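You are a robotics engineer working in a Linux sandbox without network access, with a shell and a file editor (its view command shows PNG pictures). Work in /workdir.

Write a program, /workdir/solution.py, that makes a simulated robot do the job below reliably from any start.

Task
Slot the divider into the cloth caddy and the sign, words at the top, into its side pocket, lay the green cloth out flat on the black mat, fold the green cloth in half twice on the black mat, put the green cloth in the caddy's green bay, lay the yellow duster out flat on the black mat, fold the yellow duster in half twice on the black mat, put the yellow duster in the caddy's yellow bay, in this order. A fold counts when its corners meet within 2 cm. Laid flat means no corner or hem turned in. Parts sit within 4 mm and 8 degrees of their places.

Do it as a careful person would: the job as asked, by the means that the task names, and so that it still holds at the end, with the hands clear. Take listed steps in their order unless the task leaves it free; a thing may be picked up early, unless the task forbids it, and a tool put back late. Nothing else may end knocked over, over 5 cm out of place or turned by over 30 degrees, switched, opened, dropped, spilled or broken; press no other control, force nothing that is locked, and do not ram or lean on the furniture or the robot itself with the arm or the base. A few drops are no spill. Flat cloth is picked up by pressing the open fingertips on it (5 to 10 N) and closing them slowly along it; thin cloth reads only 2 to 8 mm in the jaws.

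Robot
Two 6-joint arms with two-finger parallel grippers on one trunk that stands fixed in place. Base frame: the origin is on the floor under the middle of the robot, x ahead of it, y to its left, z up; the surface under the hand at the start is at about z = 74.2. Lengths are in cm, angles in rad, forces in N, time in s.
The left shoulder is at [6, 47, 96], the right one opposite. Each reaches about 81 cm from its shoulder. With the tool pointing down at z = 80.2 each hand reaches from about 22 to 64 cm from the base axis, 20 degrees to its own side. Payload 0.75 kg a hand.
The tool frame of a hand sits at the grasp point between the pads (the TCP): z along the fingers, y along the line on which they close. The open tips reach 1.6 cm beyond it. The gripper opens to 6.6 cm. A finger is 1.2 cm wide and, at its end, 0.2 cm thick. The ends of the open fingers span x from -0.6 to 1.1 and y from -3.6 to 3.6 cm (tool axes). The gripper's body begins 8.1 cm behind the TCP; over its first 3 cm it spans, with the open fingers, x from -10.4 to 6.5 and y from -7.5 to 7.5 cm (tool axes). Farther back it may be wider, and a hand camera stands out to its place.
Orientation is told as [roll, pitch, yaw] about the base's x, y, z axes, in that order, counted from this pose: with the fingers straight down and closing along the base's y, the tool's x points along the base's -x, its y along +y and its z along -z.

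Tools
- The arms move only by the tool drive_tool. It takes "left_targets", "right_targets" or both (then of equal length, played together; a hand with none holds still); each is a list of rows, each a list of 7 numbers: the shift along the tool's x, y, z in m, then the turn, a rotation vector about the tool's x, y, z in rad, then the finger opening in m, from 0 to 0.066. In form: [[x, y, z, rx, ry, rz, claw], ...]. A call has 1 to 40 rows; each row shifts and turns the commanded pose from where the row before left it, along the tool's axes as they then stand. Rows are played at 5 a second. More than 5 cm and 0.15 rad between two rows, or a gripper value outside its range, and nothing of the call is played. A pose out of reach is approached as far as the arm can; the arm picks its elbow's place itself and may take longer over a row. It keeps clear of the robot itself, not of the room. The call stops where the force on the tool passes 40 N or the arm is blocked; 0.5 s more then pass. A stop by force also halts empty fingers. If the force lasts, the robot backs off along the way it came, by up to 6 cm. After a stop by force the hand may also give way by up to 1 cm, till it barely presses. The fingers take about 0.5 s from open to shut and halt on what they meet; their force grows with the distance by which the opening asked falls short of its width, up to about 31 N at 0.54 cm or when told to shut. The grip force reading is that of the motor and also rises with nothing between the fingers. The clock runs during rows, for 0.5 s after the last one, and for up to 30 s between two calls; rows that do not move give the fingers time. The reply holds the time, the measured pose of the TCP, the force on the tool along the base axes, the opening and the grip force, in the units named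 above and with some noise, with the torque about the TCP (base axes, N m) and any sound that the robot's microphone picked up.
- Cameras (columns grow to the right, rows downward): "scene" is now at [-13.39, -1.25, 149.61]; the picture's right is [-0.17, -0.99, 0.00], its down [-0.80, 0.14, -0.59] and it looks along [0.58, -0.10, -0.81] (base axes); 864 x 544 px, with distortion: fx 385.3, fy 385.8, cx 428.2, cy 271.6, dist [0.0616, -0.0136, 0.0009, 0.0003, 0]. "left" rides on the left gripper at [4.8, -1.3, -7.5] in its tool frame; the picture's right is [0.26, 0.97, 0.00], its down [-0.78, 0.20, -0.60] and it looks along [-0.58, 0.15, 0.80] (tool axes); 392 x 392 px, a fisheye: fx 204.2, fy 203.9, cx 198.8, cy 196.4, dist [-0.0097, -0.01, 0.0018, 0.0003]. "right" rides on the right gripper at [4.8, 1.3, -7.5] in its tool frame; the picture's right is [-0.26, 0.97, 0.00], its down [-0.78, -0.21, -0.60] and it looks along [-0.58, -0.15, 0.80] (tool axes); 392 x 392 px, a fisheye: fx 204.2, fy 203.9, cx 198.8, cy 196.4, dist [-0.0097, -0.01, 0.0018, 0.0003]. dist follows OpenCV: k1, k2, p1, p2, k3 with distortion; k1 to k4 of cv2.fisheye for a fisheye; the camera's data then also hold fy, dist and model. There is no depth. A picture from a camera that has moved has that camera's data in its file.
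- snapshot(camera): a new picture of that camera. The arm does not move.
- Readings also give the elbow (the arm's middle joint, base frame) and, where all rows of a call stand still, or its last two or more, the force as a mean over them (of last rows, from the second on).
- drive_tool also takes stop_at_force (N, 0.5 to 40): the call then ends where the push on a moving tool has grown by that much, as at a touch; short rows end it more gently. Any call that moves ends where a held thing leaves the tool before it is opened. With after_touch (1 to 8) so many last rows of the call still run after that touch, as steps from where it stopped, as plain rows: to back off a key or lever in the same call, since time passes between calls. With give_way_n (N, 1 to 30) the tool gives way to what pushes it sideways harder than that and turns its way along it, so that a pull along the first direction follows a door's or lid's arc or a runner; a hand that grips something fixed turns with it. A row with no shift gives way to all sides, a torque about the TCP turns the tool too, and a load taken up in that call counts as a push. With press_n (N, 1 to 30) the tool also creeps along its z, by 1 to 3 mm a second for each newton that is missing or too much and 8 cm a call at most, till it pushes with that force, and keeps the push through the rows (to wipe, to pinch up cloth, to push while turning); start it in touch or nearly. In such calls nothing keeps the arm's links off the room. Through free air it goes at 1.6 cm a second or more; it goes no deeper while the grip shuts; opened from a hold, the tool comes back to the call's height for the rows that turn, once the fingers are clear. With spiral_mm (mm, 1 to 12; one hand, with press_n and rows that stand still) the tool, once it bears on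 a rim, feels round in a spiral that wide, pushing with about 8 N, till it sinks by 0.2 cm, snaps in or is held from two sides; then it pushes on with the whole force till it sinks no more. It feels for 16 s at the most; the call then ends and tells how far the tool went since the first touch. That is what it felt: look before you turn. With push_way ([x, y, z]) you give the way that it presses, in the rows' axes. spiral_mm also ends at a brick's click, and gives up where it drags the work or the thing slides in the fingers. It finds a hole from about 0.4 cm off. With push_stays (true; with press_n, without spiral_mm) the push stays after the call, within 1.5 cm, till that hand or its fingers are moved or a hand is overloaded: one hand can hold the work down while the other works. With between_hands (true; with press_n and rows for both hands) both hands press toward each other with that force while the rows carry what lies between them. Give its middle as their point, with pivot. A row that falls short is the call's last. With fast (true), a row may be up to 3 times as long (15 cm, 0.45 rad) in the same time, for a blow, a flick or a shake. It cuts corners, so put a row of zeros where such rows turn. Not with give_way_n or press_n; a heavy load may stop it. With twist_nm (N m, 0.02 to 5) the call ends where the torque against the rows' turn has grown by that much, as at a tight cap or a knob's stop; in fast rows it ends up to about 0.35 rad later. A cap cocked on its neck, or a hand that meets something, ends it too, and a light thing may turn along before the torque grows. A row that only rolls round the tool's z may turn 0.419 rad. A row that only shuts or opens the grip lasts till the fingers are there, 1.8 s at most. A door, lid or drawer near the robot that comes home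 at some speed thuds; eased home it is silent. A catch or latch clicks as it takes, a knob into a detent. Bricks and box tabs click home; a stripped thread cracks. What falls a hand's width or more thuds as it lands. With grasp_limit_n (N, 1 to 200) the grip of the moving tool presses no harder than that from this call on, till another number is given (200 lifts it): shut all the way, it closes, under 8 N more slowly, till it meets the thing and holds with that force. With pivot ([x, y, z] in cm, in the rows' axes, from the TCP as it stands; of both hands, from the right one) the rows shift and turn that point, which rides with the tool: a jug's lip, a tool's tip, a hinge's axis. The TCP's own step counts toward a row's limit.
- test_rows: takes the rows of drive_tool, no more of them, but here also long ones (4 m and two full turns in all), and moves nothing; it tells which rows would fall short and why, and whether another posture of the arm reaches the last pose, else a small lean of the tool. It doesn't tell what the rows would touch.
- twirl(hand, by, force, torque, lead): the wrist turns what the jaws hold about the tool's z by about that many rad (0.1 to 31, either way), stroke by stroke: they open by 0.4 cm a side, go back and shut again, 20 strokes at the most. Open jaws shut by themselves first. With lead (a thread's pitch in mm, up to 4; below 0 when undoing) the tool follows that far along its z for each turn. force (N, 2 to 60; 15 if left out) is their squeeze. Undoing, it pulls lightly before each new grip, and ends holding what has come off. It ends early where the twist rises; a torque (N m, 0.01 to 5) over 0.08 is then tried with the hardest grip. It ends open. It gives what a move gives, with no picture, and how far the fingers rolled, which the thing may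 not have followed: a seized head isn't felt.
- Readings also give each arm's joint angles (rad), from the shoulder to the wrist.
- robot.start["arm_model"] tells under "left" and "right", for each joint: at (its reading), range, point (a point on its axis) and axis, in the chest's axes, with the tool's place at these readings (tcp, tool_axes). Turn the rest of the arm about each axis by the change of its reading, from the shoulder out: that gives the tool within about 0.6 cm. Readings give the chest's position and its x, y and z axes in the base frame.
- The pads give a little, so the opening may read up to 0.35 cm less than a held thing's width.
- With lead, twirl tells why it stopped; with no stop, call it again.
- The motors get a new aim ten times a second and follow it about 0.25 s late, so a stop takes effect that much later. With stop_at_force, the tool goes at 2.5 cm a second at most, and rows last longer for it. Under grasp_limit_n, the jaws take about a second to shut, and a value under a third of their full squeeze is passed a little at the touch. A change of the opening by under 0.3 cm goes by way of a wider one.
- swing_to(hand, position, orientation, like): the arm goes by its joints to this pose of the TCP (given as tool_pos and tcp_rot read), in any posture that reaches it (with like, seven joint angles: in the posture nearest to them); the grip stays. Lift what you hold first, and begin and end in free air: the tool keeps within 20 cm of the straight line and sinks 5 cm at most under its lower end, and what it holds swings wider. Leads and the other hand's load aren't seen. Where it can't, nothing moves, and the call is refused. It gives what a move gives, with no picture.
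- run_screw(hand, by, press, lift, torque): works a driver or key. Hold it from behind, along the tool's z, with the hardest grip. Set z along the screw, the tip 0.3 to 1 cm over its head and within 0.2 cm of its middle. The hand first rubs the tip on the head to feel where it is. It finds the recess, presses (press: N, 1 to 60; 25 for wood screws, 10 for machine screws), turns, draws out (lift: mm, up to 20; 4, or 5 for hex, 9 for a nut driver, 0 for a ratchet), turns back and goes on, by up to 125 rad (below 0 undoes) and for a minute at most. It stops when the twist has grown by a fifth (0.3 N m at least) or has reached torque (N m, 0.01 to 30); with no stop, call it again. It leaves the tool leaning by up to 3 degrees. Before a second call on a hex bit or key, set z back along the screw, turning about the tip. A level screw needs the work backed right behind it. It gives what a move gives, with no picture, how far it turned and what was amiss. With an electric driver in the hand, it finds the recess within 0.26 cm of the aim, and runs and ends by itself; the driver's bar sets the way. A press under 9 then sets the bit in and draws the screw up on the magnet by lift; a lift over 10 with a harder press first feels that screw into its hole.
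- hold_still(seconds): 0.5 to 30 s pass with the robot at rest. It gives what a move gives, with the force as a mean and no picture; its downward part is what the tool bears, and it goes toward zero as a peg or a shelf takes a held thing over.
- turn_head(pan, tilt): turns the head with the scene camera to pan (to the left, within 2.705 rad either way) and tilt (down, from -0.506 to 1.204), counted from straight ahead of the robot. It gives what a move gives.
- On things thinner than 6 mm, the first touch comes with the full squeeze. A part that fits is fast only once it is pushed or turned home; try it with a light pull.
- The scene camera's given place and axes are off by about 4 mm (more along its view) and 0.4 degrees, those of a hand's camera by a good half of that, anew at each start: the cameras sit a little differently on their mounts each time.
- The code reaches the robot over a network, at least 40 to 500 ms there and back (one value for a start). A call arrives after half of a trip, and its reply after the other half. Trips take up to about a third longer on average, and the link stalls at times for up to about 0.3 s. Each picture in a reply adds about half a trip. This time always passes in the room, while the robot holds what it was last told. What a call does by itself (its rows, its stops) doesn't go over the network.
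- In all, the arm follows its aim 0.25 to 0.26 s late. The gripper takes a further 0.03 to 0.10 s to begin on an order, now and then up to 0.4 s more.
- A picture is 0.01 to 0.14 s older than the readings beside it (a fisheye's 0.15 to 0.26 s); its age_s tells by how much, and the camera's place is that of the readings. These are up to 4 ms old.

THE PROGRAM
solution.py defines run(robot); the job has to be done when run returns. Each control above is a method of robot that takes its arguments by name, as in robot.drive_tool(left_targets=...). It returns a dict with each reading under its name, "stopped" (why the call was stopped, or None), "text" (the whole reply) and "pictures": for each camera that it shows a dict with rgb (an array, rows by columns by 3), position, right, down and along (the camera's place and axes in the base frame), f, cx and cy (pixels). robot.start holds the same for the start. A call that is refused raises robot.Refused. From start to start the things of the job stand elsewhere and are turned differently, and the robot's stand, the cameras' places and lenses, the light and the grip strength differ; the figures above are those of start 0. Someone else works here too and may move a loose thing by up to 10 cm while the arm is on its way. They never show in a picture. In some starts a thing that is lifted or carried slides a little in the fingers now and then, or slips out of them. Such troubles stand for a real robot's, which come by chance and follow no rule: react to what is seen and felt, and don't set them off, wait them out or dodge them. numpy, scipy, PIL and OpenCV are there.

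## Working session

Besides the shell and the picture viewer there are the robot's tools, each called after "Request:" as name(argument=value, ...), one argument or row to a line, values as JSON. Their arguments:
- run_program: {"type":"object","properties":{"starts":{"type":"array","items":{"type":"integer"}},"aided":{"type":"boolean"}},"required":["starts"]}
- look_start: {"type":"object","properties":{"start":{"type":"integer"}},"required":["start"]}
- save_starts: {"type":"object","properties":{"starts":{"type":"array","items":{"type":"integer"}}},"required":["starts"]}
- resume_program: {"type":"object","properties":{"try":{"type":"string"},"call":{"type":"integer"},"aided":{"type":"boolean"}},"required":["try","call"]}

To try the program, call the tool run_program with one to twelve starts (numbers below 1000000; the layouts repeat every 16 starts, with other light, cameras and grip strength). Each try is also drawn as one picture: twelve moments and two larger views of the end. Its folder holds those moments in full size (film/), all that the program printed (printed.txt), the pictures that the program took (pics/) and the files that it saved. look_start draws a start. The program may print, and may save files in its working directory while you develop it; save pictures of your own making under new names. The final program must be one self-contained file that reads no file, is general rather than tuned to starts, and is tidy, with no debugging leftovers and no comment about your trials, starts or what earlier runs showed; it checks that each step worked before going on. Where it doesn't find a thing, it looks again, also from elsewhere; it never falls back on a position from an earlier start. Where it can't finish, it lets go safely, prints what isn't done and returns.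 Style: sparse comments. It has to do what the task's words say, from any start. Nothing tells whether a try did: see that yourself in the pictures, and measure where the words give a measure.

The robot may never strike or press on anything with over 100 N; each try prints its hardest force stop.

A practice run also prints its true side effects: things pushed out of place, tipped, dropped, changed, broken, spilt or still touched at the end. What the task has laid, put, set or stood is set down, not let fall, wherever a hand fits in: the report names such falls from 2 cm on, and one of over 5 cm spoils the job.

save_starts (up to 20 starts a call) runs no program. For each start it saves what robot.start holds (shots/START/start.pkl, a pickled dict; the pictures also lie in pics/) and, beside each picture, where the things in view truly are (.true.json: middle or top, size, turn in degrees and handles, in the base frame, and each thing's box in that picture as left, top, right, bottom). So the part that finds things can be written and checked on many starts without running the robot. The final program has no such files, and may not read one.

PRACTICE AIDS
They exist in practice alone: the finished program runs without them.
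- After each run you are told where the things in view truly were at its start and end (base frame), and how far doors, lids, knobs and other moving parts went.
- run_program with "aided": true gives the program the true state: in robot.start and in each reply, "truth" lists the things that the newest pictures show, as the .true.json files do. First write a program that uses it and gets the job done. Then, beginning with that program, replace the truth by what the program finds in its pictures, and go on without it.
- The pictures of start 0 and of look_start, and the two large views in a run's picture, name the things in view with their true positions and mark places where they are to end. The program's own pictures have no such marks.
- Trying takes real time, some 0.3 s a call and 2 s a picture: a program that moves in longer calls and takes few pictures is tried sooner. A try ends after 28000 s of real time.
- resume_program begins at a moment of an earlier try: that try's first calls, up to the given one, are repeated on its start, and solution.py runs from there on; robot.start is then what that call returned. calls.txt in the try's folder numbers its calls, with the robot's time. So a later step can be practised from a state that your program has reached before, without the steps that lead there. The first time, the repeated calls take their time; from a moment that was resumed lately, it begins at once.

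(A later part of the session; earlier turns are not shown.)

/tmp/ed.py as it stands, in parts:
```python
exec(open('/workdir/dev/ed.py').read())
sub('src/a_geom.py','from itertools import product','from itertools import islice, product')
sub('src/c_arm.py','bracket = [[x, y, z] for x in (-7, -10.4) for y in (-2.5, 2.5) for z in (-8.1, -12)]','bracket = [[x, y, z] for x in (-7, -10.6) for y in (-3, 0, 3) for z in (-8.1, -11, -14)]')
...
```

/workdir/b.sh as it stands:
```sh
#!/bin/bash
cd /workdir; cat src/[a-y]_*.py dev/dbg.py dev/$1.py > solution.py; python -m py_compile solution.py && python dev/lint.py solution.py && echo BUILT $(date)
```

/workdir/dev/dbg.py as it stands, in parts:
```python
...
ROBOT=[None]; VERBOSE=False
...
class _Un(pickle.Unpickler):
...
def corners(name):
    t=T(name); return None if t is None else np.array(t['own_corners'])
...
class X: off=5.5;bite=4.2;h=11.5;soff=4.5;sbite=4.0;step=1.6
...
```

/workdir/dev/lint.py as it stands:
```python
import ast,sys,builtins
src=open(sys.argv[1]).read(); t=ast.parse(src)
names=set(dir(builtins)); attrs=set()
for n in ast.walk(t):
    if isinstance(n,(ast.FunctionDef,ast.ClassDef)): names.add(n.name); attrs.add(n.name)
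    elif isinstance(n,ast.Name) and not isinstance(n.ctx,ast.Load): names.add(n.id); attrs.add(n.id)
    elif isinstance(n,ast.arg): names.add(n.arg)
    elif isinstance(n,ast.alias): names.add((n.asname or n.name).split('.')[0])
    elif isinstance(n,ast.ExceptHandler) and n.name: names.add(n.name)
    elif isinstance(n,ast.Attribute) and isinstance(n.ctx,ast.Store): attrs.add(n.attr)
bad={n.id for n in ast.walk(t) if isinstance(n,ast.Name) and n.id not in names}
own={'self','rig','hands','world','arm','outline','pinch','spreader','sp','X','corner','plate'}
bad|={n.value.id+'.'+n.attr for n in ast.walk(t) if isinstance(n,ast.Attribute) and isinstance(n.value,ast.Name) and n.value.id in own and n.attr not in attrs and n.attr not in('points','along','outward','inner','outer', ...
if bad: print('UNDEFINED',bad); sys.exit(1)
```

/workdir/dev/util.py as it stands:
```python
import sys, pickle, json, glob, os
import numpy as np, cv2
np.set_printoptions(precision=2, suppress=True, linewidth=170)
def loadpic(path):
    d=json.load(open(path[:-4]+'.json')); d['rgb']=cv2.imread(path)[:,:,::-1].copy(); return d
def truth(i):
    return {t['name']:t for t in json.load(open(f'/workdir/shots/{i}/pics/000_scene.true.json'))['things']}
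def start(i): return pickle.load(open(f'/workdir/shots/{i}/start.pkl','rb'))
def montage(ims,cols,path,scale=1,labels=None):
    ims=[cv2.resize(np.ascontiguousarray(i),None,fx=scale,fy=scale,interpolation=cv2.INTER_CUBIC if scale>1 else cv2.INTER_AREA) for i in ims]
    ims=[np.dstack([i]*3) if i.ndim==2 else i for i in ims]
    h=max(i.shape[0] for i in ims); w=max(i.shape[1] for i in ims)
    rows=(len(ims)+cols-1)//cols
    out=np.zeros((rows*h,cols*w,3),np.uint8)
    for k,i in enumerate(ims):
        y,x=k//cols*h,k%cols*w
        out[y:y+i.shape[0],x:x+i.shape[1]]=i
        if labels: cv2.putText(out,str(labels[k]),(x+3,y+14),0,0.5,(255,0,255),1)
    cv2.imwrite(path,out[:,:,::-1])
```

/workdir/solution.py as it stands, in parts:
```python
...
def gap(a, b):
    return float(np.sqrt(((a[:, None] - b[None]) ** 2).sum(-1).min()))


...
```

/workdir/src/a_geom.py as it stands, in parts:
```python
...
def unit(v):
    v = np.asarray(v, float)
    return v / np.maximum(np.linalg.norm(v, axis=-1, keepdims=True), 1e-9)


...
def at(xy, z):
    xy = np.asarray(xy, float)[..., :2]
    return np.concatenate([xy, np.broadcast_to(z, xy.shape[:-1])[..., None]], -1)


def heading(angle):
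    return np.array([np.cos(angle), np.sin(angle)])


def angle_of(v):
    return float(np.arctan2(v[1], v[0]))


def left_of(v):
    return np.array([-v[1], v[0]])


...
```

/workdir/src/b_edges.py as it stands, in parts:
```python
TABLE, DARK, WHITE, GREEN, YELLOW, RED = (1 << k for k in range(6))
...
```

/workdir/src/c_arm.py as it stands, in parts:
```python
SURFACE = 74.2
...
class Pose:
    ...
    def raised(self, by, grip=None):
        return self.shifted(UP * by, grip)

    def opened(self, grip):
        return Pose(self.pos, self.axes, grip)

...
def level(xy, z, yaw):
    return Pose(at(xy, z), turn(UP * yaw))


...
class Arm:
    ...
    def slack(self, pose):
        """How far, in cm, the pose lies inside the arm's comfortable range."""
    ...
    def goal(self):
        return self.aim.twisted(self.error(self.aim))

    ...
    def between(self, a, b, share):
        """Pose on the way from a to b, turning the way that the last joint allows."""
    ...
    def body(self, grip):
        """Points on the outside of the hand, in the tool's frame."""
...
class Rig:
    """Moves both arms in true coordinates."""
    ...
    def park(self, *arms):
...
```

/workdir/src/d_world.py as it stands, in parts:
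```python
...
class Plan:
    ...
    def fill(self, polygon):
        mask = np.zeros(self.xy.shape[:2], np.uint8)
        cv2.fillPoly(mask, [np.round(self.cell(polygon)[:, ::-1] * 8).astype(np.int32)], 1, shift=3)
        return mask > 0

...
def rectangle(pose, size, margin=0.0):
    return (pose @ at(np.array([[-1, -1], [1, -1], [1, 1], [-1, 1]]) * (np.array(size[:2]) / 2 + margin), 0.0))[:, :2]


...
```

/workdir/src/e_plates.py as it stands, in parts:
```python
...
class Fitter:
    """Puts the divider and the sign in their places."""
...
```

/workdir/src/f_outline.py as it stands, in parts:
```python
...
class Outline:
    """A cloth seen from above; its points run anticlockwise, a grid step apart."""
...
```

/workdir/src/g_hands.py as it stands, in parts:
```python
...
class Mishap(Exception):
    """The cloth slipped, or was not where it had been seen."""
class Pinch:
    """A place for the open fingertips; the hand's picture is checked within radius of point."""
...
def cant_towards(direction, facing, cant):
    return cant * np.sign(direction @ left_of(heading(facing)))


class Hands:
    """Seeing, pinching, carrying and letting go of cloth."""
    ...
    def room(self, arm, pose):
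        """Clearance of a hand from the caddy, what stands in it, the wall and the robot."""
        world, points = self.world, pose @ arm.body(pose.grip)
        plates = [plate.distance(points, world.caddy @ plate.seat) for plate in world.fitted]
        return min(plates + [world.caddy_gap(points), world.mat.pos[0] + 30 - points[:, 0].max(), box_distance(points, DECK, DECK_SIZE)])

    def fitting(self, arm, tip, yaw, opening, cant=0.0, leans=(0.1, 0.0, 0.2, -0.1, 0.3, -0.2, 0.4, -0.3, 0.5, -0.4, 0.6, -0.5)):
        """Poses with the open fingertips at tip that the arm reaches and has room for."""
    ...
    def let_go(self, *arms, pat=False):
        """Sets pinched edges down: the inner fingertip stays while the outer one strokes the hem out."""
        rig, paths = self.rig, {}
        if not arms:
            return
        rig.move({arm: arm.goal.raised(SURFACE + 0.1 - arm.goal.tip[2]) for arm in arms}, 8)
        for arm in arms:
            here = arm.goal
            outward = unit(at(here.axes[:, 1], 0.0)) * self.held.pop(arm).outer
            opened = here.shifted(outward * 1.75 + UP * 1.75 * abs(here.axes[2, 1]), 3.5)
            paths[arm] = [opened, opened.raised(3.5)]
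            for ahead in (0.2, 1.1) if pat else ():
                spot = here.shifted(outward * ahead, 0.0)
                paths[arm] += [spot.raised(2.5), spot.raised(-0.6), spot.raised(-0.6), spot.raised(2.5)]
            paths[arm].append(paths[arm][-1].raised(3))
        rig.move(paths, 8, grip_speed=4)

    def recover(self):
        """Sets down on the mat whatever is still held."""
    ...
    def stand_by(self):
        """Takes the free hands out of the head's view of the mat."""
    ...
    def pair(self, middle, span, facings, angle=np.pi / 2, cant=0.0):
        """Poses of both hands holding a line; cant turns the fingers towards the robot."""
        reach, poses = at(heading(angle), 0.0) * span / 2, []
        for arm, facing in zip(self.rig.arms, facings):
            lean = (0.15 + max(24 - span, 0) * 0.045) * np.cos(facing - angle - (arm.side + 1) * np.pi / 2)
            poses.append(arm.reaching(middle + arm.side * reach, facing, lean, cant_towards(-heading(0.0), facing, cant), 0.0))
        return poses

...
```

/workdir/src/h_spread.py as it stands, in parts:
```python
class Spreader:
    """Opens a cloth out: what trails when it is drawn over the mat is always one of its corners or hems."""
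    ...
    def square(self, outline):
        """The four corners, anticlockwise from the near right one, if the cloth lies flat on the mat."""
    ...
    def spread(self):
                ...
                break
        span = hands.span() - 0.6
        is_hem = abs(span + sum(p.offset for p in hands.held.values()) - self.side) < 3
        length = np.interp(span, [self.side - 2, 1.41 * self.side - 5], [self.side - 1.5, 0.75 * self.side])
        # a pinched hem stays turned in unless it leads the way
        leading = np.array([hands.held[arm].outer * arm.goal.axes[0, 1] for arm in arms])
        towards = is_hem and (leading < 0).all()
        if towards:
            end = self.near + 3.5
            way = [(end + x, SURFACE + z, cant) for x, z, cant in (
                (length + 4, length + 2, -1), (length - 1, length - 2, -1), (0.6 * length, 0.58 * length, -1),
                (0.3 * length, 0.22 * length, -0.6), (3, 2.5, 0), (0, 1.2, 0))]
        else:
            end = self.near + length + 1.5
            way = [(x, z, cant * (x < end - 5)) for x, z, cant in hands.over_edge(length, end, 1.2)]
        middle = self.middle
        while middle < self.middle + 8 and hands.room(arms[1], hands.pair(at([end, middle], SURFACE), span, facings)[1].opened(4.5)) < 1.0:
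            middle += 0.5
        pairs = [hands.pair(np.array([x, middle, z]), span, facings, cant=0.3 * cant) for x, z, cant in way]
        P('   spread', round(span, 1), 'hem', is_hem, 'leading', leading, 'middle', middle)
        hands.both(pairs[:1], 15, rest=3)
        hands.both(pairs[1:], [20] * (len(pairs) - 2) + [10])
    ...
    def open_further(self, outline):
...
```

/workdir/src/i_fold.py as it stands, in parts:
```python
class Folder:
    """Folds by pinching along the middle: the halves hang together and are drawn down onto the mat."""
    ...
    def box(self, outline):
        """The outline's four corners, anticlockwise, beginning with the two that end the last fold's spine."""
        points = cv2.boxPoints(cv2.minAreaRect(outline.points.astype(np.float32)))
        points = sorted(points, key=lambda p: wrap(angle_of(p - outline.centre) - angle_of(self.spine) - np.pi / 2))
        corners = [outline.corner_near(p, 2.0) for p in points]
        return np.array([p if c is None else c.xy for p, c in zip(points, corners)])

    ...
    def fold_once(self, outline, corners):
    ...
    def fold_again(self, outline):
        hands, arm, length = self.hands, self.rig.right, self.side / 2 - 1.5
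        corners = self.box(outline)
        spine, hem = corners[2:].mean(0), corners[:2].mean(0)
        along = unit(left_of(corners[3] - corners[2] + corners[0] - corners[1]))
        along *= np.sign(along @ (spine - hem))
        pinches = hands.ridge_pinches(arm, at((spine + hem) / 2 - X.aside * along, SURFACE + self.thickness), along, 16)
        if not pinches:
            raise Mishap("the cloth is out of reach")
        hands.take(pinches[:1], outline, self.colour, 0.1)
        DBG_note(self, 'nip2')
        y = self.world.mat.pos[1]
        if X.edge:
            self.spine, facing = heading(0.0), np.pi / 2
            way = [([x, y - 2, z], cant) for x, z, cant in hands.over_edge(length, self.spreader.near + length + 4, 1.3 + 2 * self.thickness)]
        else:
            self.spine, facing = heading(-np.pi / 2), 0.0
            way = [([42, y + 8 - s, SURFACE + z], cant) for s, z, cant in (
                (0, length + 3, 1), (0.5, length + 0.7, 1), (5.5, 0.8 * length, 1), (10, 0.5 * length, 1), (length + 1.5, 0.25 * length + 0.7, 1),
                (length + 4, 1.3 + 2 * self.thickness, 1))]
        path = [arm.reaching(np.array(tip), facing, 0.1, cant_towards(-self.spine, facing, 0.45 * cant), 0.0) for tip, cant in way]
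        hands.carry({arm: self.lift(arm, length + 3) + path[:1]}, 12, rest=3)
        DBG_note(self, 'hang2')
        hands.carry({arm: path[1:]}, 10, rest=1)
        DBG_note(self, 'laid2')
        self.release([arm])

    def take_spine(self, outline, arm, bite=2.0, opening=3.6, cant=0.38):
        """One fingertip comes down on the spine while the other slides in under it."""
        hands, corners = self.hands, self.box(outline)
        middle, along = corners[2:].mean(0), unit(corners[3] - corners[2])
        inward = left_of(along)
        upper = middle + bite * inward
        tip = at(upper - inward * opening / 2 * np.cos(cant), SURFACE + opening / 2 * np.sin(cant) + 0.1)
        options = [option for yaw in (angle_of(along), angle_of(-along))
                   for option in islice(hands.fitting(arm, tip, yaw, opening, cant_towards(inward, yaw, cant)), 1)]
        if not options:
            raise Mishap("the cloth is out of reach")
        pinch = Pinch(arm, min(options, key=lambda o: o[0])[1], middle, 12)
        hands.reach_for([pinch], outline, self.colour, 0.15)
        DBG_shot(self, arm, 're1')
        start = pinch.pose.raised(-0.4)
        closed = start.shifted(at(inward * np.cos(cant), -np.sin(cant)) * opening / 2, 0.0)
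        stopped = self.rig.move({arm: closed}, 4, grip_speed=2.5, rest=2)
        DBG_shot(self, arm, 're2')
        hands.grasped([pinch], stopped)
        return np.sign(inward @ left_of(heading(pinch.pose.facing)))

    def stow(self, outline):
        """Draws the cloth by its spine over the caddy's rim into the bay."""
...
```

```bash
cd /workdir && cat dev/ed.py && sed -i "s#sub('src/#sub('#" /tmp/ed.py && python /tmp/ed.py && ./b.sh p_x
```

```text
def sub(f,a,b):
    f='/workdir/src/'+f; s=open(f).read(); assert s.count(a)==1,(f,a,s.count(a)); open(f,'w').write(s.replace(a,b))
def between(f,a,b,new):
    f='/workdir/src/'+f; s=open(f).read(); i=s.index(a); j=s.index(b,i) if b else len(s); open(f,'w').write(s[:i]+new+s[j:])
BUILT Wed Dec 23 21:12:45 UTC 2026
```

```bash
cd /workdir && cat > dev/mock.py <<'E'
exec(open('/workdir/dev/util.py').read())
src=''.join(open(f).read() for f in sorted(glob.glob('/workdir/src/[a-y]_*.py')))
os.makedirs('/tmp/mock',exist_ok=True); os.chdir('/tmp/mock')
exec(src+open('/workdir/dev/dbg.py').read())
def P(*a): print(*a)
class FR: n=0; time=0; truth={}
ROBOT[0]=FR
for k in ('DBG_look','DBG_note','DBG_shot','DBG_aim','DBG_hand','measure'): globals()[k]=lambda *a,**k:None
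def load(run):
    f=sorted(glob.glob(f'/workdir/runs/{run}/ck*.pkl'))[0]
    sp,n,tr=_Un(open(f,'rb')).load(); w=sp.world
    w.edge=w.plan.xy[w.table & (np.abs(w.plan.xy[..., 1]) < 15), 0].min(); w.gaze=(0,.9)
    fit=Fitter(w); w.fitted=list(fit.plates); return w
def fake_play(self,paths,**k):
    h=H[0]; worst={}
    n=max(len(p) for p in paths.values())
    for i in range(n):
        for a,p in paths.items():
            a.aim=a.sent=a.read=p[min(i,len(p)-1)]; a.width=max(a.aim.grip,0.4)
            worst[a.name+' slack']=min(worst.get(a.name+' slack',99),a.slack(a.aim)); worst[a.name+' room']=min(worst.get(a.name+' room',99),h.room(a,a.goal.opened(a.aim.grip)))
            worst[a.name+' z']=min(worst.get(a.name+' z',99),(a.goal@a.body(a.aim.grip))[:,2].min()-SURFACE+1)
        worst['gap']=min(worst.get('gap',99),gap(*((a,a.goal.opened(a.aim.grip)) for a in self.arms))-1.5)
    bad={k:round(v,1) for k,v in worst.items() if v<0.3}
    if bad: print('   BAD',n,bad,[a.goal.tip for a in paths],[s.function for s in __import__('inspect').stack()[2:5]])
    FR.time+=n*.2+.5
Rig.play=fake_play
Hands.locate=lambda *a:np.zeros(6)
H=[None]
def shape(w,c,size,yaw=0,z=0.15):
    return Outline(w.plan,w.plan.fill(rectangle(level(c,0,yaw),size)),SURFACE+z)
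E
cat > dev/t_m.py <<'E'
exec(open('/workdir/dev/mock.py').read())
for run in ('025_start34','025_start48'):
  for colour in (GREEN,YELLOW):
    w=load(run); h=H[0]=Hands(w); sp=Spreader(h,colour,28.0); f=Folder(sp,0.3); X.edge=colour==GREEN
    print(run,colour)
    _s=Hands.span; Hands.span=lambda s:min(_s(s),25)
    for far in (0,1):
        o=shape(w,(46,sp.middle),(28,28),0.1); sp.doubtful=[c.xy for c in o.corners if (c.xy[0]>46)!=far]
        h.stand_by(); sp.open_further(o); print('t',FR.time)
    Hands.span=_s
    h.stand_by(); f.fold_once(o,sp.square(o)); print('f1',FR.time)
    h.stand_by(); f.fold_again(shape(w,(39,sp.middle),(14,28))); print('f2',FR.time)
    h.stand_by(); f.stow(shape(w,(39,sp.middle),(14,14))); print('stow',FR.time); w.rig.park()
    o=shape(w,(38,30),(12,16)); h.stand_by(); sp.open_further(o); print('trail',FR.time); h.stand_by()
    h.recover()
    o=shape(w,w.bay(YELLOW).pos,(12,13)); h.stand_by(); sp.open_further(o); print('tray',FR.time); h.stand_by()
E
time python dev/t_m.py
```

```text
025_start34 8
   hem 1.88 [30.75 13.5 ] [ 33.5  -14.25]
   hem 1.26 [ 33.5  -14.25] [ 61.25 -11.5 ]
   hem 1.21 [58.5  16.25] [30.75 13.5 ]
   pinched left 0.4 at [30.83 12.  ] [-0.  -0.  -0.4] 9.7
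   pinched right 0.4 at [ 33.12 -12.78] [ 0.  -0.  -0.4] 9.7
   span 26.6 25
   spread 24.4 hem True leading [-1. -1.] middle 0.9404999809479961
t 27.599999999999998
   hem 1.98 [ 61.25 -11.5 ] [58.5  16.25]
   hem 1.28 [ 33.5  -14.25] [ 61.25 -11.5 ]
   hem 1.26 [58.5  16.25] [30.75 13.5 ]
   pinched left 0.4 at [57.   16.17] [-0.  -0.  -0.4] 40.1
   pinched right 0.4 at [32.17 13.77] [ 0.   0.  -0.4] 40.1
   span 26.5 25
   spread 24.4 hem True leading [-1. -1.] middle 0.9404999809479961
t 59.2
   pinched left 0.4 at [44.84 12.69] [-0.  -0.  -0.4] 69.49999999999999
   pinched right 0.4 at [ 47.16 -10.69] [ 0.  -0.  -0.4] 69.49999999999999
f1 81.79999999999998
   pinched right 0.4 at [39.  1.] [ 0.  -0.  -0.4] 94.69999999999997
f2 107.29999999999997
   pinched right 0.4 at [32.  1.] [ 1.67  0.   -1.07] 117.59999999999997
   room [12.5, 10.6, 7.0, 3.6, 0.7, 0.2]
   BAD 18 {'right slack': -2.2, 'right room': 0.2} [array([ 38.08, -31.71,  76.3 ])] ['carry', 'stow', '<module>']
   BAD 8 {'right slack': -0.3, 'right room': 0.2} [array([ 38.48, -32.37,  83.41])] ['release', 'stow', '<module>']
stow 130.39999999999998
   BAD 30 {'right slack': -1.0} [array([ 26.99,  44.  , 100.6 ]), array([ 26.99, -44.  , 100.6 ])] ['park', '<module>']
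   pinched left 0.4 at [33.5  38.15] [ 0.  -0.  -0.4] 147.79999999999995
trail 157.49999999999997
   BAD 10 {'left slack': 0.3} [array([52.79,  8.03, 80.8 ])] ['let_go', 'recover', '<module>']
   pinched right 0.4 at [ 54.25 -29.  ] [ 0.  -0.  -0.4] 177.79999999999995
tray 190.29999999999995
025_start34 16
   hem 1.88 [30.75 13.5 ] [ 33.5  -14.25]
   hem 1.26 [ 33.5  -14.25] [ 61.25 -11.5 ]
   hem 1.21 [58.5  16.25] [30.75 13.5 ]
   pinched left 0.4 at [30.83 12.  ] [-0.  -0.  -0.4] 202.69999999999993
   pinched right 0.4 at [ 33.12 -12.78] [ 0.  -0.  -0.4] 202.69999999999993
   span 26.6 25
   spread 24.4 hem True leading [-1. -1.] middle 0.9404999809479961
t 220.5999999999999
   hem 1.98 [ 61.25 -11.5 ] [58.5  16.25]
   hem 1.28 [ 33.5  -14.25] [ 61.25 -11.5 ]
   hem 1.26 [58.5  16.25] [30.75 13.5 ]
   pinched left 0.4 at [57.   16.17] [-0.  -0.  -0.4] 233.09999999999988
   pinched right 0.4 at [32.17 13.77] [ 0.   0.  -0.4] 233.09999999999988
   span 26.5 25
   spread 24.4 hem True leading [-1. -1.] middle 0.9404999809479961
t 252.19999999999987
   pinched left 0.4 at [44.84 12.69] [-0.  -0.  -0.4] 262.49999999999994
   pinched right 0.4 at [ 47.16 -10.69] [ 0.  -0.  -0.4] 262.49999999999994
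f1 274.79999999999995
   pinched right 0.4 at [39.  1.] [ 0.  -0.  -0.4] 287.7
   BAD 38 {'right slack': -5.5} [array([42.  , 11.94, 89.7 ])] ['carry', 'fold_again', '<module>']
f2 302.1Traceback (most recent call last):
  File "/workdir/dev/t_m.py", line 13, in <module>
    h.stand_by(); f.stow(shape(w,(39,sp.middle),(14,14))); print('stow',FR.time); w.rig.park()
                  ~~~~~~^^^^^^^^^^^^^^^^^^^^^^^^^^^^^^^^^
  File "<string>", line 1745, in stow
  File "<string>", line 1731, in take_spine
Mishap: the cloth is out of reach

real	0m11.646s
user	0m9.521s
sys	0m0.236s
```

```bash
cd /workdir && cat > /tmp/ed.py <<'E'
exec(open('/workdir/dev/ed.py').read())
sub('i_fold.py','spine, hem = corners[2:].mean(0), corners[:2].mean(0)','spine, hem = corners[:2].mean(0), corners[2:].mean(0)')
sub('i_fold.py','middle, along = corners[2:].mean(0), unit(corners[3] - corners[2])','middle, along = corners[:2].mean(0), unit(corners[1] - corners[0])')
sub('i_fold.py','([42, y + 8 - s, SURFACE + z], cant)','([39, min(y + 8, 5) - s, SURFACE + z], cant)')
sub('h_spread.py','end = self.near + 3.5','end = self.near + 2')
sub('h_spread.py','end = self.near + length + 1.5','end = self.near + length + 0.8')
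E
python /tmp/ed.py; sed -i 's/(46,sp.middle),(28,28),0.1/(44.3,sp.middle),(28,28),0.03/; s/>46)/>44)/' dev/t_m.py; python dev/t_m.py | grep -v "hem \|pinched\|span"
```

```text
025_start34 8
t 27.4
   BAD 26 {'left slack': -1.6, 'right slack': -1.0} [array([57.82, 13.14, 79.8 ]), array([ 57.82, -11.26,  79.8 ])] ['let_go', 'spread', 'open_further']
t 56.00000000000001
f1 78.8
f2 102.29999999999998Traceback (most recent call last):
  File "/workdir/dev/t_m.py", line 13, in <module>
    h.stand_by(); f.stow(shape(w,(39,sp.middle),(14,14))); print('stow',FR.time); w.rig.park()
                  ~~~~~~^^^^^^^^^^^^^^^^^^^^^^^^^^^^^^^^^
  File "<string>", line 1745, in stow
  File "<string>", line 1731, in take_spine
Mishap: the cloth is out of reach
```

```bash
cd /workdir && cat > /tmp/ed.py <<'E'
exec(open('/workdir/dev/ed.py').read())
sub('g_hands.py','''            paths[arm].append(paths[arm][-1].raised(3))
''','')
sub('g_hands.py','cant_towards(-heading(0.0), facing, cant), 0.0))','cant_towards(-heading(0.0), facing, cant), 0.0, 1.3))')
sub('i_fold.py','([x, y - 2, z], cant)','([x, np.clip(-7, y - 9, y), z], cant)')
between('i_fold.py','    def take_spine','        hands.reach_for','''    def take_spine(self, outline, arm, bite=2.0, opening=3.6):
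        """One fingertip comes down on the spine while the other slides in under it."""
        hands, corners = self.hands, self.box(outline)
        middle, along = corners[:2].mean(0), unit(corners[1] - corners[0])
        inward = left_of(along)
        for cant in (0.38, 0.28, 0.18):
            tip = at(middle + inward * (bite - opening / 2 * np.cos(cant)), SURFACE + opening / 2 * np.sin(cant) + 0.1)
            options = [option for yaw in (angle_of(along), angle_of(-along))
                       for option in islice(hands.fitting(arm, tip, yaw, opening, cant_towards(inward, yaw, cant)), 1)]
            if options:
                break
        else:
            raise Mishap("the cloth is out of reach")
        pinch = Pinch(arm, min(options, key=lambda o: o[0])[1], middle, 12)
''')
E
python /tmp/ed.py; sed -i 's/f.stow(shape(w,(39,sp.middle)/f.stow(shape(w,(39,-5.5)/' dev/t_m.py; python dev/t_m.py | grep -v "hem \|pinched\|span"
```

```text
025_start34 8
t 27.0
   BAD 24 {'left slack': 0.2, 'right slack': 0.2} [array([57.82, 13.14, 76.8 ]), array([ 57.82, -11.26,  76.8 ])] ['let_go', 'spread', 'open_further']
t 55.0
f1 77.6
f2 101.09999999999998
   room [12.5, 10.6, 7.1, 5.1, 1.2, 0.8]
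stow 124.39999999999996
trail 147.49999999999997
   BAD 8 {'left slack': 0.3} [array([52.79,  8.03, 77.8 ])] ['let_go', 'recover', '<module>']
tray 179.49999999999994
025_start34 16
t 209.19999999999993
   BAD 24 {'left slack': 0.2, 'right slack': 0.2} [array([57.82, 13.14, 76.8 ]), array([ 57.82, -11.26,  76.8 ])] ['let_go', 'spread', 'open_further']
t 237.19999999999993
f1 259.79999999999995
f2 280.3Traceback (most recent call last):
  File "/workdir/dev/t_m.py", line 13, in <module>
    h.stand_by(); f.stow(shape(w,(39,-5.5),(14,14))); print('stow',FR.time); w.rig.park()
                  ~~~~~~^^^^^^^^^^^^^^^^^^^^^^^^^^^^
  File "<string>", line 1746, in stow
  File "<string>", line 1732, in take_spine
Mishap: the cloth is out of reach
```

```bash
cd /workdir && sed -i 's/(\[39, min(y + 8, 5) - s, SURFACE + z\], cant)/([38, min(y + 12, 8.5) - s, SURFACE + z], cant)/' src/i_fold.py; sed -i 's/f.stow(shape(w,(39,-5.5)/f.stow(shape(w,(39,-5.5 if X.edge else -2)/' dev/t_m.py; python dev/t_m.py | grep -v "hem \|pinched\|span\|let_go"; ./b.sh p_x
```

```text
025_start34 8
t 27.0
t 55.0
f1 77.6
f2 101.09999999999998
   room [12.5, 10.6, 7.1, 5.1, 1.2, 0.8]
stow 124.39999999999996
trail 147.49999999999997
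tray 179.49999999999994
025_start34 16
t 209.19999999999993
t 237.19999999999993
f1 259.79999999999995
f2 280.3
   room [11.0, 10.5, 7.1, 5.1, 1.2, 0.8]
stow 303.4000000000001
trail 326.50000000000006
tray 358.5000000000001
025_start48 8
t 388.2000000000001
t 416.60000000000014
   BAD 12 {'left slack': 0.2, 'right slack': 0.1} [array([37.32, 36.  , 93.2 ]), array([ 37.32, -36.  ,  93.2 ])] ['carry', 'hover', 'stand_by']
f1 439.8000000000002
f2 463.5000000000002
   room [12.5, 10.6, 7.1, 5.1, 1.2, 0.8]
stow 486.8000000000003
trail 510.9000000000004
tray 543.7000000000005
025_start48 16
t 573.0000000000005
t 601.4000000000004
   BAD 12 {'left slack': 0.2, 'right slack': 0.1} [array([37.32, 36.  , 93.2 ]), array([ 37.32, -36.  ,  93.2 ])] ['carry', 'hover', 'stand_by']
f1 624.6000000000005
f2 645.1000000000005
   room [10.5, 10.5, 7.1, 5.1, 1.2, 0.8]
stow 669.0000000000005
trail 693.1000000000006
tray 725.9000000000008
BUILT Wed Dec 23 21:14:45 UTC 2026
```

Request:
run_program(
  starts=[50,51,52,53,54,55,56,57,58,59,60,61],
  aided=true,
)

```text
start 50: the program ran to its end; ended at 766 s after 406 calls; force stops 5, the hardest at 46 N; side effects: wipes caddy is still touched; picture: runs/034_start50/film.png
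truly, at the start (base frame, cm): red divider middle [54.6, -0.7, 76.7], turned -90.0 degrees; white sign middle [50.0, 8.1, 77.7], turned -125.0 degrees; green cloth middle [38.3, 35.3, 77.0], its own corners [[44.4, 42.5, 74.8], [35.5, 38.2, 74.3], [31.3, 28.3, 74.3], [43.6, 43.6, 78.7]], 19% lying open; black mat top [47.7, 3.5, 74.2], turned -90.0 degrees; caddy's green bay top [38.4, -26.0, 74.4], turned -90.0 degrees; yellow duster middle [56.7, 34.0, 75.5], its own corners [[58.2, 41.0, 74.1], [60.7, 30.0, 74.1], [59.5, 29.0, 77.2], [52.7, 45.1, 74.2]], 31% lying open; caddy's yellow bay top [57.6, -26.0, 74.4], turned -90.0 degrees
truly, at the end (base frame, cm): red divider middle [33.9, 27.0, 81.8], turned 86.0 degrees; white sign middle [34.9, 37.3, 82.6], turned -4.0 degrees; green cloth middle [40.4, 19.3, 79.5], its own corners [[32.0, 6.2, 75.2], [41.7, 13.6, 74.8], [35.3, 32.2, 81.6], [50.8, 16.8, 80.6]], 36% lying open; black mat top [47.7, 3.5, 74.2], turned -90.0 degrees; yellow duster middle [42.9, 19.0, 78.4], its own corners [[39.6, 12.3, 74.3], [39.9, 10.9, 74.3], [41.6, 20.7, 79.4], [37.8, 21.9, 78.3]], 20% lying open; caddy's yellow bay top [24.0, 27.7, 81.9], turned 86.0 degrees; cloth caddy middle [33.7, 28.1, 80.9], turned 86.0 degrees
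CRASH

start 51: the program ran to its end; ended at 737 s after 407 calls; force stops 0; side effects: none; picture: runs/034_start51/film.png
truly, at the start (base frame, cm): red divider middle [53.5, 7.5, 76.7], turned -82.0 degrees; white sign middle [49.8, -9.1, 77.7], turned -130.0 degrees; green cloth middle [37.8, 29.4, 76.9], its own corners [[43.7, 36.2, 74.7], [35.7, 32.0, 74.3], [30.5, 24.0, 74.4], [43.9, 36.7, 76.0]], 19% lying open; black mat top [47.7, 3.5, 74.2], turned -90.0 degrees; caddy's green bay top [38.4, -26.0, 74.4], turned -90.0 degrees; yellow duster middle [56.7, 34.0, 75.5], its own corners [[58.2, 41.0, 74.1], [60.7, 30.0, 74.1], [59.5, 29.0, 77.2], [52.7, 45.1, 74.2]], 31% lying open; caddy's yellow bay top [57.6, -26.0, 74.4], turned -90.0 degrees; light switch middle [78.7, -65.0, 115.0], turned to 9.0 degrees (shut -9.0, open 9.0)
truly, at the end (base frame, cm): red divider middle [48.0, -26.1, 76.9], turned -90.0 degrees; white sign middle [47.9, -36.4, 77.9], turned 180.0 degrees; green cloth middle [37.4, -5.5, 75.8], its own corners [[23.1, 1.9, 73.8], [44.1, -6.5, 74.5], [34.4, -12.9, 74.5], [32.6, -12.6, 75.1]], 33% lying open; black mat top [47.7, 3.5, 74.2], turned -90.0 degrees; caddy's green bay top [38.3, -26.1, 74.4], turned -90.0 degrees; yellow duster middle [56.7, 34.0, 75.5], its own corners [[58.2, 41.0, 74.1], [60.7, 30.0, 74.1], [59.5, 29.0, 77.2], [52.7, 45.1, 74.2]], 31% lying open; caddy's yellow bay top [57.5, -26.1, 74.4], turned -90.0 degrees; cloth caddy middle [47.9, -27.1, 76.0], turned -90.0 degrees
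truly, parts that move: light switch turns from -9 (shut) to 9 (open) degrees: 9 at the start, 9 to 9 on the way, 9 at the end

start 52: the program ran to its end; ended at 641 s after 330 calls; force stops 1, the hardest at 42 N; side effects: wipes green is still touched; picture: runs/034_start52/film.png
truly, at the start (base frame, cm): red divider middle [50.3, -5.5, 76.7], turned -102.0 degrees; white sign middle [47.7, -19.6, 77.7], turned -121.0 degrees; green cloth middle [38.2, 26.6, 76.8], its own corners [[44.0, 34.7, 75.1], [35.5, 30.0, 74.3], [30.8, 21.4, 74.3], [45.0, 33.8, 75.9]], 20% lying open; black mat top [47.7, -6.5, 74.2], turned -90.0 degrees; caddy's green bay top [38.4, -36.0, 74.4], turned -90.0 degrees; yellow duster middle [56.7, 24.0, 75.5], its own corners [[58.2, 31.0, 74.1], [60.7, 19.9, 74.1], [59.5, 19.0, 77.2], [52.8, 35.1, 74.2]], 31% lying open; caddy's yellow bay top [57.6, -36.0, 74.4], turned -90.0 degrees
truly, at the end (base frame, cm): red divider middle [48.1, -35.9, 76.9], turned -90.0 degrees; white sign middle [48.0, -46.3, 77.9], turned -180.0 degrees; green cloth middle [46.6, -2.4, 74.9], its own corners [[59.5, 8.7, 76.5], [39.2, 12.7, 74.4], [31.4, -13.9, 74.5], [56.4, -13.7, 77.1]], 74% lying open; black mat top [47.7, -6.5, 74.2], turned -90.0 degrees; caddy's green bay top [38.4, -36.0, 74.4], turned -90.0 degrees; yellow duster middle [56.6, 25.2, 75.4], its own corners [[58.7, 31.1, 74.1], [60.4, 19.9, 74.1], [58.0, 20.8, 77.9], [55.7, 36.4, 74.2]], 30% lying open; caddy's yellow bay top [57.6, -36.0, 74.4], turned -90.0 degrees; cloth caddy middle [48.0, -37.0, 76.0], turned -90.0 degrees
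CRASH

start 53: the program ran to its end; ended at 1146 s after 637 calls; force stops 0; side effects: none; picture: runs/034_start53/film.png
truly, at the start (base frame, cm): red divider middle [43.9, -0.2, 76.7], turned -58.0 degrees; white sign middle [56.0, -16.7, 77.7], turned -87.0 degrees; green cloth middle [33.7, 26.4, 76.7], its own corners [[39.6, 34.0, 74.8], [31.0, 29.6, 74.3], [26.1, 21.7, 74.3], [40.2, 34.3, 76.1]], 20% lying open; black mat top [47.7, -6.5, 74.2], turned -90.0 degrees; caddy's green bay top [38.4, -36.0, 74.4], turned -90.0 degrees; yellow duster middle [59.9, 22.6, 75.5], its own corners [[60.9, 30.7, 74.1], [64.0, 18.7, 74.1], [60.6, 22.3, 78.0], [54.4, 32.9, 74.2]], 29% lying open; caddy's yellow bay top [57.6, -36.0, 74.4], turned -90.0 degrees; cloth caddy middle [48.0, -37.0, 76.0], turned -90.0 degrees
truly, at the end (base frame, cm): red divider middle [48.1, -35.9, 76.9], turned -90.0 degrees; white sign middle [48.1, -46.3, 77.9], turned 180.0 degrees; green cloth middle [38.0, -33.3, 76.2], its own corners [[39.5, -22.0, 76.5], [31.2, -29.4, 75.0], [28.1, -36.1, 79.4], [39.3, -22.0, 78.8]], 35% lying open; black mat top [47.7, -6.5, 74.2], turned -90.0 degrees; caddy's green bay top [38.4, -36.0, 74.4], turned -90.0 degrees; yellow duster middle [45.1, -3.8, 74.3], its own corners [[59.5, 9.1, 74.6], [58.4, -17.3, 74.3], [31.2, -17.2, 75.1], [32.9, 9.5, 75.8]], 98% lying open; caddy's yellow bay top [57.6, -36.0, 74.4], turned -90.0 degrees; cloth caddy middle [48.0, -37.0, 76.0], turned -90.0 degrees
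CRASH

start 54: the program ran to its end; ended at 1729 s after 914 calls; force stops 1, the hardest at 48 N; side effects: none; picture: runs/034_start54/film.png
truly, at the start (base frame, cm): red divider middle [54.7, -0.6, 76.7], turned -116.0 degrees; white sign middle [42.1, -18.2, 77.7], turned -108.0 degrees; green cloth middle [37.4, 25.9, 76.9], its own corners [[43.6, 32.7, 74.4], [35.0, 28.3, 74.3], [30.1, 21.3, 74.7], [41.3, 35.4, 78.7]], 20% lying open; black mat top [47.7, -6.5, 74.2], turned -90.0 degrees; caddy's green bay top [38.4, -36.0, 74.4], turned -90.0 degrees; yellow duster middle [56.7, 24.0, 75.5], its own corners [[58.2, 31.0, 74.1], [60.7, 20.0, 74.1], [59.5, 19.0, 77.2], [52.7, 35.1, 74.2]], 31% lying open; caddy's yellow bay top [57.6, -36.0, 74.4], turned -90.0 degrees; cloth caddy middle [48.0, -37.0, 76.0], turned -90.0 degrees
truly, at the end (base frame, cm): red divider middle [48.1, -36.0, 76.9], turned -90.0 degrees; white sign middle [48.0, -46.3, 77.9], turned -180.0 degrees; green cloth middle [37.4, -35.9, 75.7], its own corners [[30.5, -28.8, 75.9], [31.0, -28.7, 74.9], [31.1, -29.5, 74.7], [30.3, -31.5, 74.7]], 27% lying open; black mat top [47.7, -6.5, 74.2], turned -90.0 degrees; caddy's green bay top [38.4, -36.0, 74.4], turned -90.0 degrees; yellow duster middle [45.5, -2.1, 74.4], its own corners [[58.6, -16.4, 75.2], [31.8, -15.0, 74.3], [32.9, 12.6, 74.5], [59.1, 9.2, 75.3]], 98% lying open; caddy's yellow bay top [57.6, -36.0, 74.4], turned -90.0 degrees; cloth caddy middle [48.0, -37.0, 76.0], turned -90.0 degrees
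CRASH

start 55: the program ran to its end; ended at 1271 s after 725 calls; force stops 0; side effects: none; picture: runs/034_start55/film.png
truly, at the start (base frame, cm): red divider middle [51.0, -12.0, 76.7], turned -112.0 degrees; white sign middle [42.6, -7.8, 77.7], turned -126.0 degrees; green cloth middle [38.3, 17.8, 77.0], its own corners [[44.5, 24.8, 74.5], [35.6, 20.0, 74.3], [31.2, 13.0, 74.5], [42.3, 27.3, 79.6]], 20% lying open; black mat top [47.7, -6.5, 74.2], turned -90.0 degrees; caddy's green bay top [38.4, -36.0, 74.4], turned -90.0 degrees; yellow duster middle [56.7, 24.0, 75.5], its own corners [[58.2, 31.0, 74.1], [60.7, 20.0, 74.1], [59.5, 19.0, 77.2], [52.7, 35.1, 74.2]], 31% lying open; caddy's yellow bay top [57.6, -36.0, 74.4], turned -90.0 degrees; cloth caddy middle [48.0, -37.0, 76.0], turned -90.0 degrees
truly, at the end (base frame, cm): red divider middle [48.1, -35.9, 76.9], turned -90.0 degrees; white sign middle [48.0, -46.3, 77.9], turned 180.0 degrees; green cloth middle [36.8, -36.0, 75.7], its own corners [[30.1, -30.0, 75.4], [29.9, -30.9, 74.7], [28.9, -32.8, 79.6], [29.8, -29.6, 76.6]], 28% lying open; black mat top [47.7, -6.5, 74.2], turned -90.0 degrees; caddy's green bay top [38.4, -36.0, 74.4], turned -90.0 degrees; yellow duster middle [57.3, -28.8, 76.5], its own corners [[56.2, -29.7, 74.5], [54.9, -30.1, 74.7], [54.4, -15.5, 74.3], [64.5, -20.1, 74.3]], 30% lying open; caddy's yellow bay top [57.6, -36.0, 74.4], turned -90.0 degrees; cloth caddy middle [48.0, -37.0, 76.0], turned -90.0 degrees

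start 56: the program ran to its end; ended at 1138 s after 610 calls; force stops 0; side effects: none; picture: runs/034_start56/film.png
truly, at the start (base frame, cm): red divider middle [52.8, -5.1, 76.7], turned -94.0 degrees; white sign middle [48.5, 0.2, 77.7], turned -69.0 degrees; green cloth middle [34.3, 30.0, 76.9], its own corners [[40.6, 36.7, 74.5], [31.8, 32.2, 74.3], [26.2, 25.2, 74.9], [38.2, 39.3, 77.9]], 20% lying open; black mat top [47.7, -1.5, 74.2], turned -90.0 degrees; caddy's green bay top [38.4, -31.0, 74.4], turned -90.0 degrees; yellow duster middle [63.1, 30.5, 75.7], its own corners [[66.1, 37.8, 74.1], [66.4, 25.7, 74.1], [62.4, 30.7, 77.0], [60.3, 42.1, 74.3]], 31% lying open; caddy's yellow bay top [57.6, -31.0, 74.4], turned -90.0 degrees; cloth caddy middle [48.0, -32.0, 76.0], turned -90.0 degrees
truly, at the end (base frame, cm): red divider middle [48.2, -30.9, 76.9], turned -90.0 degrees; white sign middle [48.1, -41.3, 77.9], turned 180.0 degrees; green cloth middle [49.5, -11.7, 75.2], its own corners [[60.4, -6.7, 74.9], [40.5, -1.4, 74.5], [42.6, -5.6, 74.5], [58.9, -21.4, 74.3]], 48% lying open; black mat top [47.7, -1.5, 74.2], turned -90.0 degrees; caddy's green bay top [38.5, -31.0, 74.4], turned -90.0 degrees; yellow duster middle [42.7, -0.2, 74.9], its own corners [[56.5, 13.1, 75.4], [55.1, -12.9, 77.1], [29.0, -13.6, 74.3], [30.1, 11.5, 74.3]], 94% lying open; caddy's yellow bay top [57.7, -31.0, 74.4], turned -90.0 degrees; cloth caddy middle [48.1, -32.0, 76.0], turned -90.0 degrees
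CRASH

start 57: the program ran to its end; ended at 1812 s after 888 calls; force stops 0; side effects: none; picture: runs/034_start57/film.png
truly, at the start (base frame, cm): red divider middle [57.9, -12.5, 76.7], turned -65.0 degrees; white sign middle [49.6, -6.8, 77.7], turned -86.0 degrees; green cloth middle [34.9, 25.7, 76.9], its own corners [[38.7, 34.0, 74.7], [31.5, 27.7, 74.3], [29.7, 17.9, 74.3], [35.9, 35.7, 77.7]], 19% lying open; black mat top [47.7, -6.5, 74.2], turned -90.0 degrees; caddy's green bay top [38.4, -36.0, 74.4], turned -90.0 degrees; yellow duster middle [56.7, 24.0, 75.5], its own corners [[58.2, 31.0, 74.1], [60.7, 19.9, 74.1], [59.5, 19.0, 77.2], [52.8, 35.1, 74.2]], 31% lying open; caddy's yellow bay top [57.6, -36.0, 74.4], turned -90.0 degrees; cloth caddy middle [48.0, -37.0, 76.0], turned -90.0 degrees
truly, at the end (base frame, cm): red divider middle [48.1, -36.0, 76.9], turned -90.0 degrees; white sign middle [48.1, -46.3, 77.9], turned -180.0 degrees; green cloth middle [37.0, -36.2, 75.7], its own corners [[29.4, -32.3, 79.1], [30.6, -30.5, 74.7], [30.5, -29.8, 75.2], [30.1, -29.4, 75.5]], 28% lying open; black mat top [47.7, -6.5, 74.2], turned -90.0 degrees; caddy's green bay top [38.4, -36.0, 74.4], turned -90.0 degrees; yellow duster middle [45.4, -3.9, 74.4], its own corners [[58.9, 9.8, 75.0], [56.9, -16.6, 74.3], [32.5, -18.1, 74.3], [31.8, 9.4, 74.3]], 96% lying open; caddy's yellow bay top [57.6, -36.0, 74.4], turned -90.0 degrees; cloth caddy middle [48.0, -37.0, 76.0], turned -90.0 degrees
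CRASH

start 58: the program ran to its end; ended at 956 s after 532 calls; force stops 0; side effects: none; picture: runs/034_start58/film.png
truly, at the start (base frame, cm): red divider middle [53.1, -14.4, 76.7], turned -117.0 degrees; white sign middle [37.4, -13.2, 77.7], turned -107.0 degrees; green cloth middle [35.9, 27.9, 77.1], its own corners [[40.4, 35.6, 74.7], [33.0, 29.7, 74.3], [29.6, 21.7, 74.5], [40.9, 36.5, 77.8]], 19% lying open; black mat top [47.7, -6.5, 74.2], turned -90.0 degrees; caddy's green bay top [38.4, -36.0, 74.4], turned -90.0 degrees; yellow duster middle [56.7, 24.0, 75.5], its own corners [[58.2, 31.0, 74.1], [60.7, 19.9, 74.1], [59.5, 19.0, 77.2], [52.8, 35.1, 74.2]], 31% lying open; caddy's yellow bay top [57.6, -36.0, 74.4], turned -90.0 degrees; cloth caddy middle [48.0, -37.0, 76.0], turned -90.0 degrees
truly, at the end (base frame, cm): red divider middle [48.0, -36.0, 76.9], turned -90.0 degrees; white sign middle [48.1, -46.3, 77.9], turned 180.0 degrees; green cloth middle [37.2, -36.2, 75.7], its own corners [[30.6, -29.9, 74.7], [29.8, -31.7, 74.8], [29.8, -30.1, 76.4], [30.6, -29.3, 74.9]], 27% lying open; black mat top [47.7, -6.5, 74.2], turned -90.0 degrees; caddy's green bay top [38.4, -36.0, 74.4], turned -90.0 degrees; yellow duster middle [42.2, -4.1, 74.4], its own corners [[55.3, -18.6, 74.6], [28.6, -15.7, 74.5], [29.1, 9.5, 75.0], [55.3, 8.1, 75.1]], 95% lying open; caddy's yellow bay top [57.6, -36.0, 74.4], turned -90.0 degrees; cloth caddy middle [48.0, -37.0, 76.0], turned -90.0 degrees
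CRASH

start 59: the program ran to its end; ended at 955 s after 515 calls; force stops 0; side effects: none; picture: runs/034_start59/film.png
truly, at the start (base frame, cm): red divider middle [44.3, -0.7, 76.7], turned -91.0 degrees; white sign middle [54.5, -16.9, 77.7], turned -75.0 degrees; green cloth middle [37.9, 28.5, 77.0], its own corners [[42.5, 36.0, 74.4], [34.8, 30.4, 74.3], [31.6, 21.8, 74.3], [40.4, 38.1, 77.6]], 18% lying open; black mat top [47.7, -6.5, 74.2], turned -90.0 degrees; caddy's green bay top [38.4, -36.0, 74.4], turned -90.0 degrees; yellow duster middle [56.7, 24.0, 75.5], its own corners [[58.2, 31.0, 74.1], [60.7, 19.9, 74.1], [59.5, 19.0, 77.2], [52.8, 35.1, 74.2]], 31% lying open; caddy's yellow bay top [57.6, -36.0, 74.4], turned -90.0 degrees; cloth caddy middle [48.0, -37.0, 76.0], turned -90.0 degrees
truly, at the end (base frame, cm): red divider middle [48.1, -35.9, 76.9], turned -90.0 degrees; white sign middle [48.1, -46.3, 77.9], turned -180.0 degrees; green cloth middle [37.8, -35.3, 75.6], its own corners [[30.6, -29.9, 74.7], [31.6, -28.1, 75.5], [31.6, -27.9, 76.1], [31.3, -29.0, 77.0]], 28% lying open; black mat top [47.7, -6.5, 74.2], turned -90.0 degrees; caddy's green bay top [38.4, -36.0, 74.4], turned -90.0 degrees; yellow duster middle [45.2, -3.4, 74.4], its own corners [[30.5, -16.4, 74.3], [33.6, 9.8, 76.0], [59.9, 9.2, 74.4], [57.8, -17.4, 74.3]], 98% lying open; caddy's yellow bay top [57.6, -36.0, 74.4], turned -90.0 degrees; cloth caddy middle [48.0, -37.0, 76.0], turned -90.0 degrees
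CRASH

start 60: the program ran to its end; ended at 698 s after 369 calls; force stops 0; side effects: none; picture: runs/034_start60/film.png
truly, at the start (base frame, cm): red divider middle [54.9, -1.1, 76.7], turned -95.0 degrees; white sign middle [53.3, -18.8, 77.7], turned -119.0 degrees; green cloth middle [38.3, 17.8, 76.9], its own corners [[44.6, 23.9, 74.6], [36.1, 20.5, 74.3], [30.8, 12.3, 74.5], [44.4, 26.4, 77.9]], 19% lying open; black mat top [47.7, -6.5, 74.2], turned -90.0 degrees; caddy's green bay top [38.4, -36.0, 74.4], turned -90.0 degrees; yellow duster middle [56.7, 24.0, 75.5], its own corners [[58.2, 31.0, 74.1], [60.7, 20.0, 74.1], [59.5, 19.0, 77.2], [52.7, 35.1, 74.2]], 31% lying open; caddy's yellow bay top [57.6, -36.0, 74.4], turned -90.0 degrees; cloth caddy middle [48.0, -37.0, 76.0], turned -90.0 degrees
truly, at the end (base frame, cm): red divider middle [48.0, -35.9, 76.9], turned -90.0 degrees; white sign middle [48.1, -46.3, 77.9], turned -180.0 degrees; green cloth middle [38.2, -35.4, 75.6], its own corners [[30.3, -29.3, 75.9], [33.1, -27.3, 75.1], [33.6, -27.6, 74.7], [31.9, -29.3, 74.7]], 29% lying open; black mat top [47.7, -6.5, 74.2], turned -90.0 degrees; caddy's green bay top [38.4, -36.0, 74.4], turned -90.0 degrees; yellow duster middle [56.9, -34.1, 75.6], its own corners [[61.7, -26.9, 80.7], [51.2, -31.4, 75.4], [49.3, -29.4, 74.5], [63.5, -27.1, 77.8]], 27% lying open; caddy's yellow bay top [57.6, -36.0, 74.4], turned -90.0 degrees; cloth caddy middle [48.0, -37.0, 76.0], turned -90.0 degrees

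start 61: the program ran to its end; ended at 1758 s after 898 calls; force stops 0; side effects: none; picture: runs/034_start61/film.png
truly, at the start (base frame, cm): red divider middle [47.3, 8.9, 76.7], turned -74.0 degrees; white sign middle [39.6, -7.7, 77.7], turned -89.0 degrees; green cloth middle [35.7, 35.8, 76.9], its own corners [[39.2, 44.4, 74.5], [32.0, 37.4, 74.3], [30.4, 28.5, 74.3], [37.3, 45.8, 78.0]], 19% lying open; black mat top [47.7, 3.5, 74.2], turned -90.0 degrees; caddy's green bay top [38.4, -26.0, 74.4], turned -90.0 degrees; yellow duster middle [62.2, 33.1, 75.6], its own corners [[64.2, 41.1, 74.1], [66.0, 28.6, 74.1], [61.8, 31.9, 77.7], [58.2, 44.5, 74.1]], 33% lying open; caddy's yellow bay top [57.6, -26.0, 74.4], turned -90.0 degrees; cloth caddy middle [48.0, -27.0, 76.0], turned -90.0 degrees
truly, at the end (base frame, cm): red divider middle [48.1, -26.0, 76.9], turned -90.0 degrees; white sign middle [48.1, -36.2, 77.9], turned -180.0 degrees; green cloth middle [36.3, -26.2, 75.7], its own corners [[30.3, -19.6, 75.2], [29.8, -20.5, 74.8], [29.5, -22.5, 79.6], [29.8, -19.1, 76.2]], 28% lying open; black mat top [47.7, 3.5, 74.2], turned -90.0 degrees; caddy's green bay top [38.4, -26.0, 74.4], turned -90.0 degrees; yellow duster middle [42.6, -0.4, 74.5], its own corners [[29.2, 13.5, 74.6], [55.6, 12.2, 75.7], [56.2, -14.1, 75.0], [30.8, -11.8, 75.3]], 95% lying open; caddy's yellow bay top [57.6, -26.0, 74.4], turned -90.0 degrees; cloth caddy middle [48.0, -27.0, 76.0], turned -90.0 degrees
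CRASH
```

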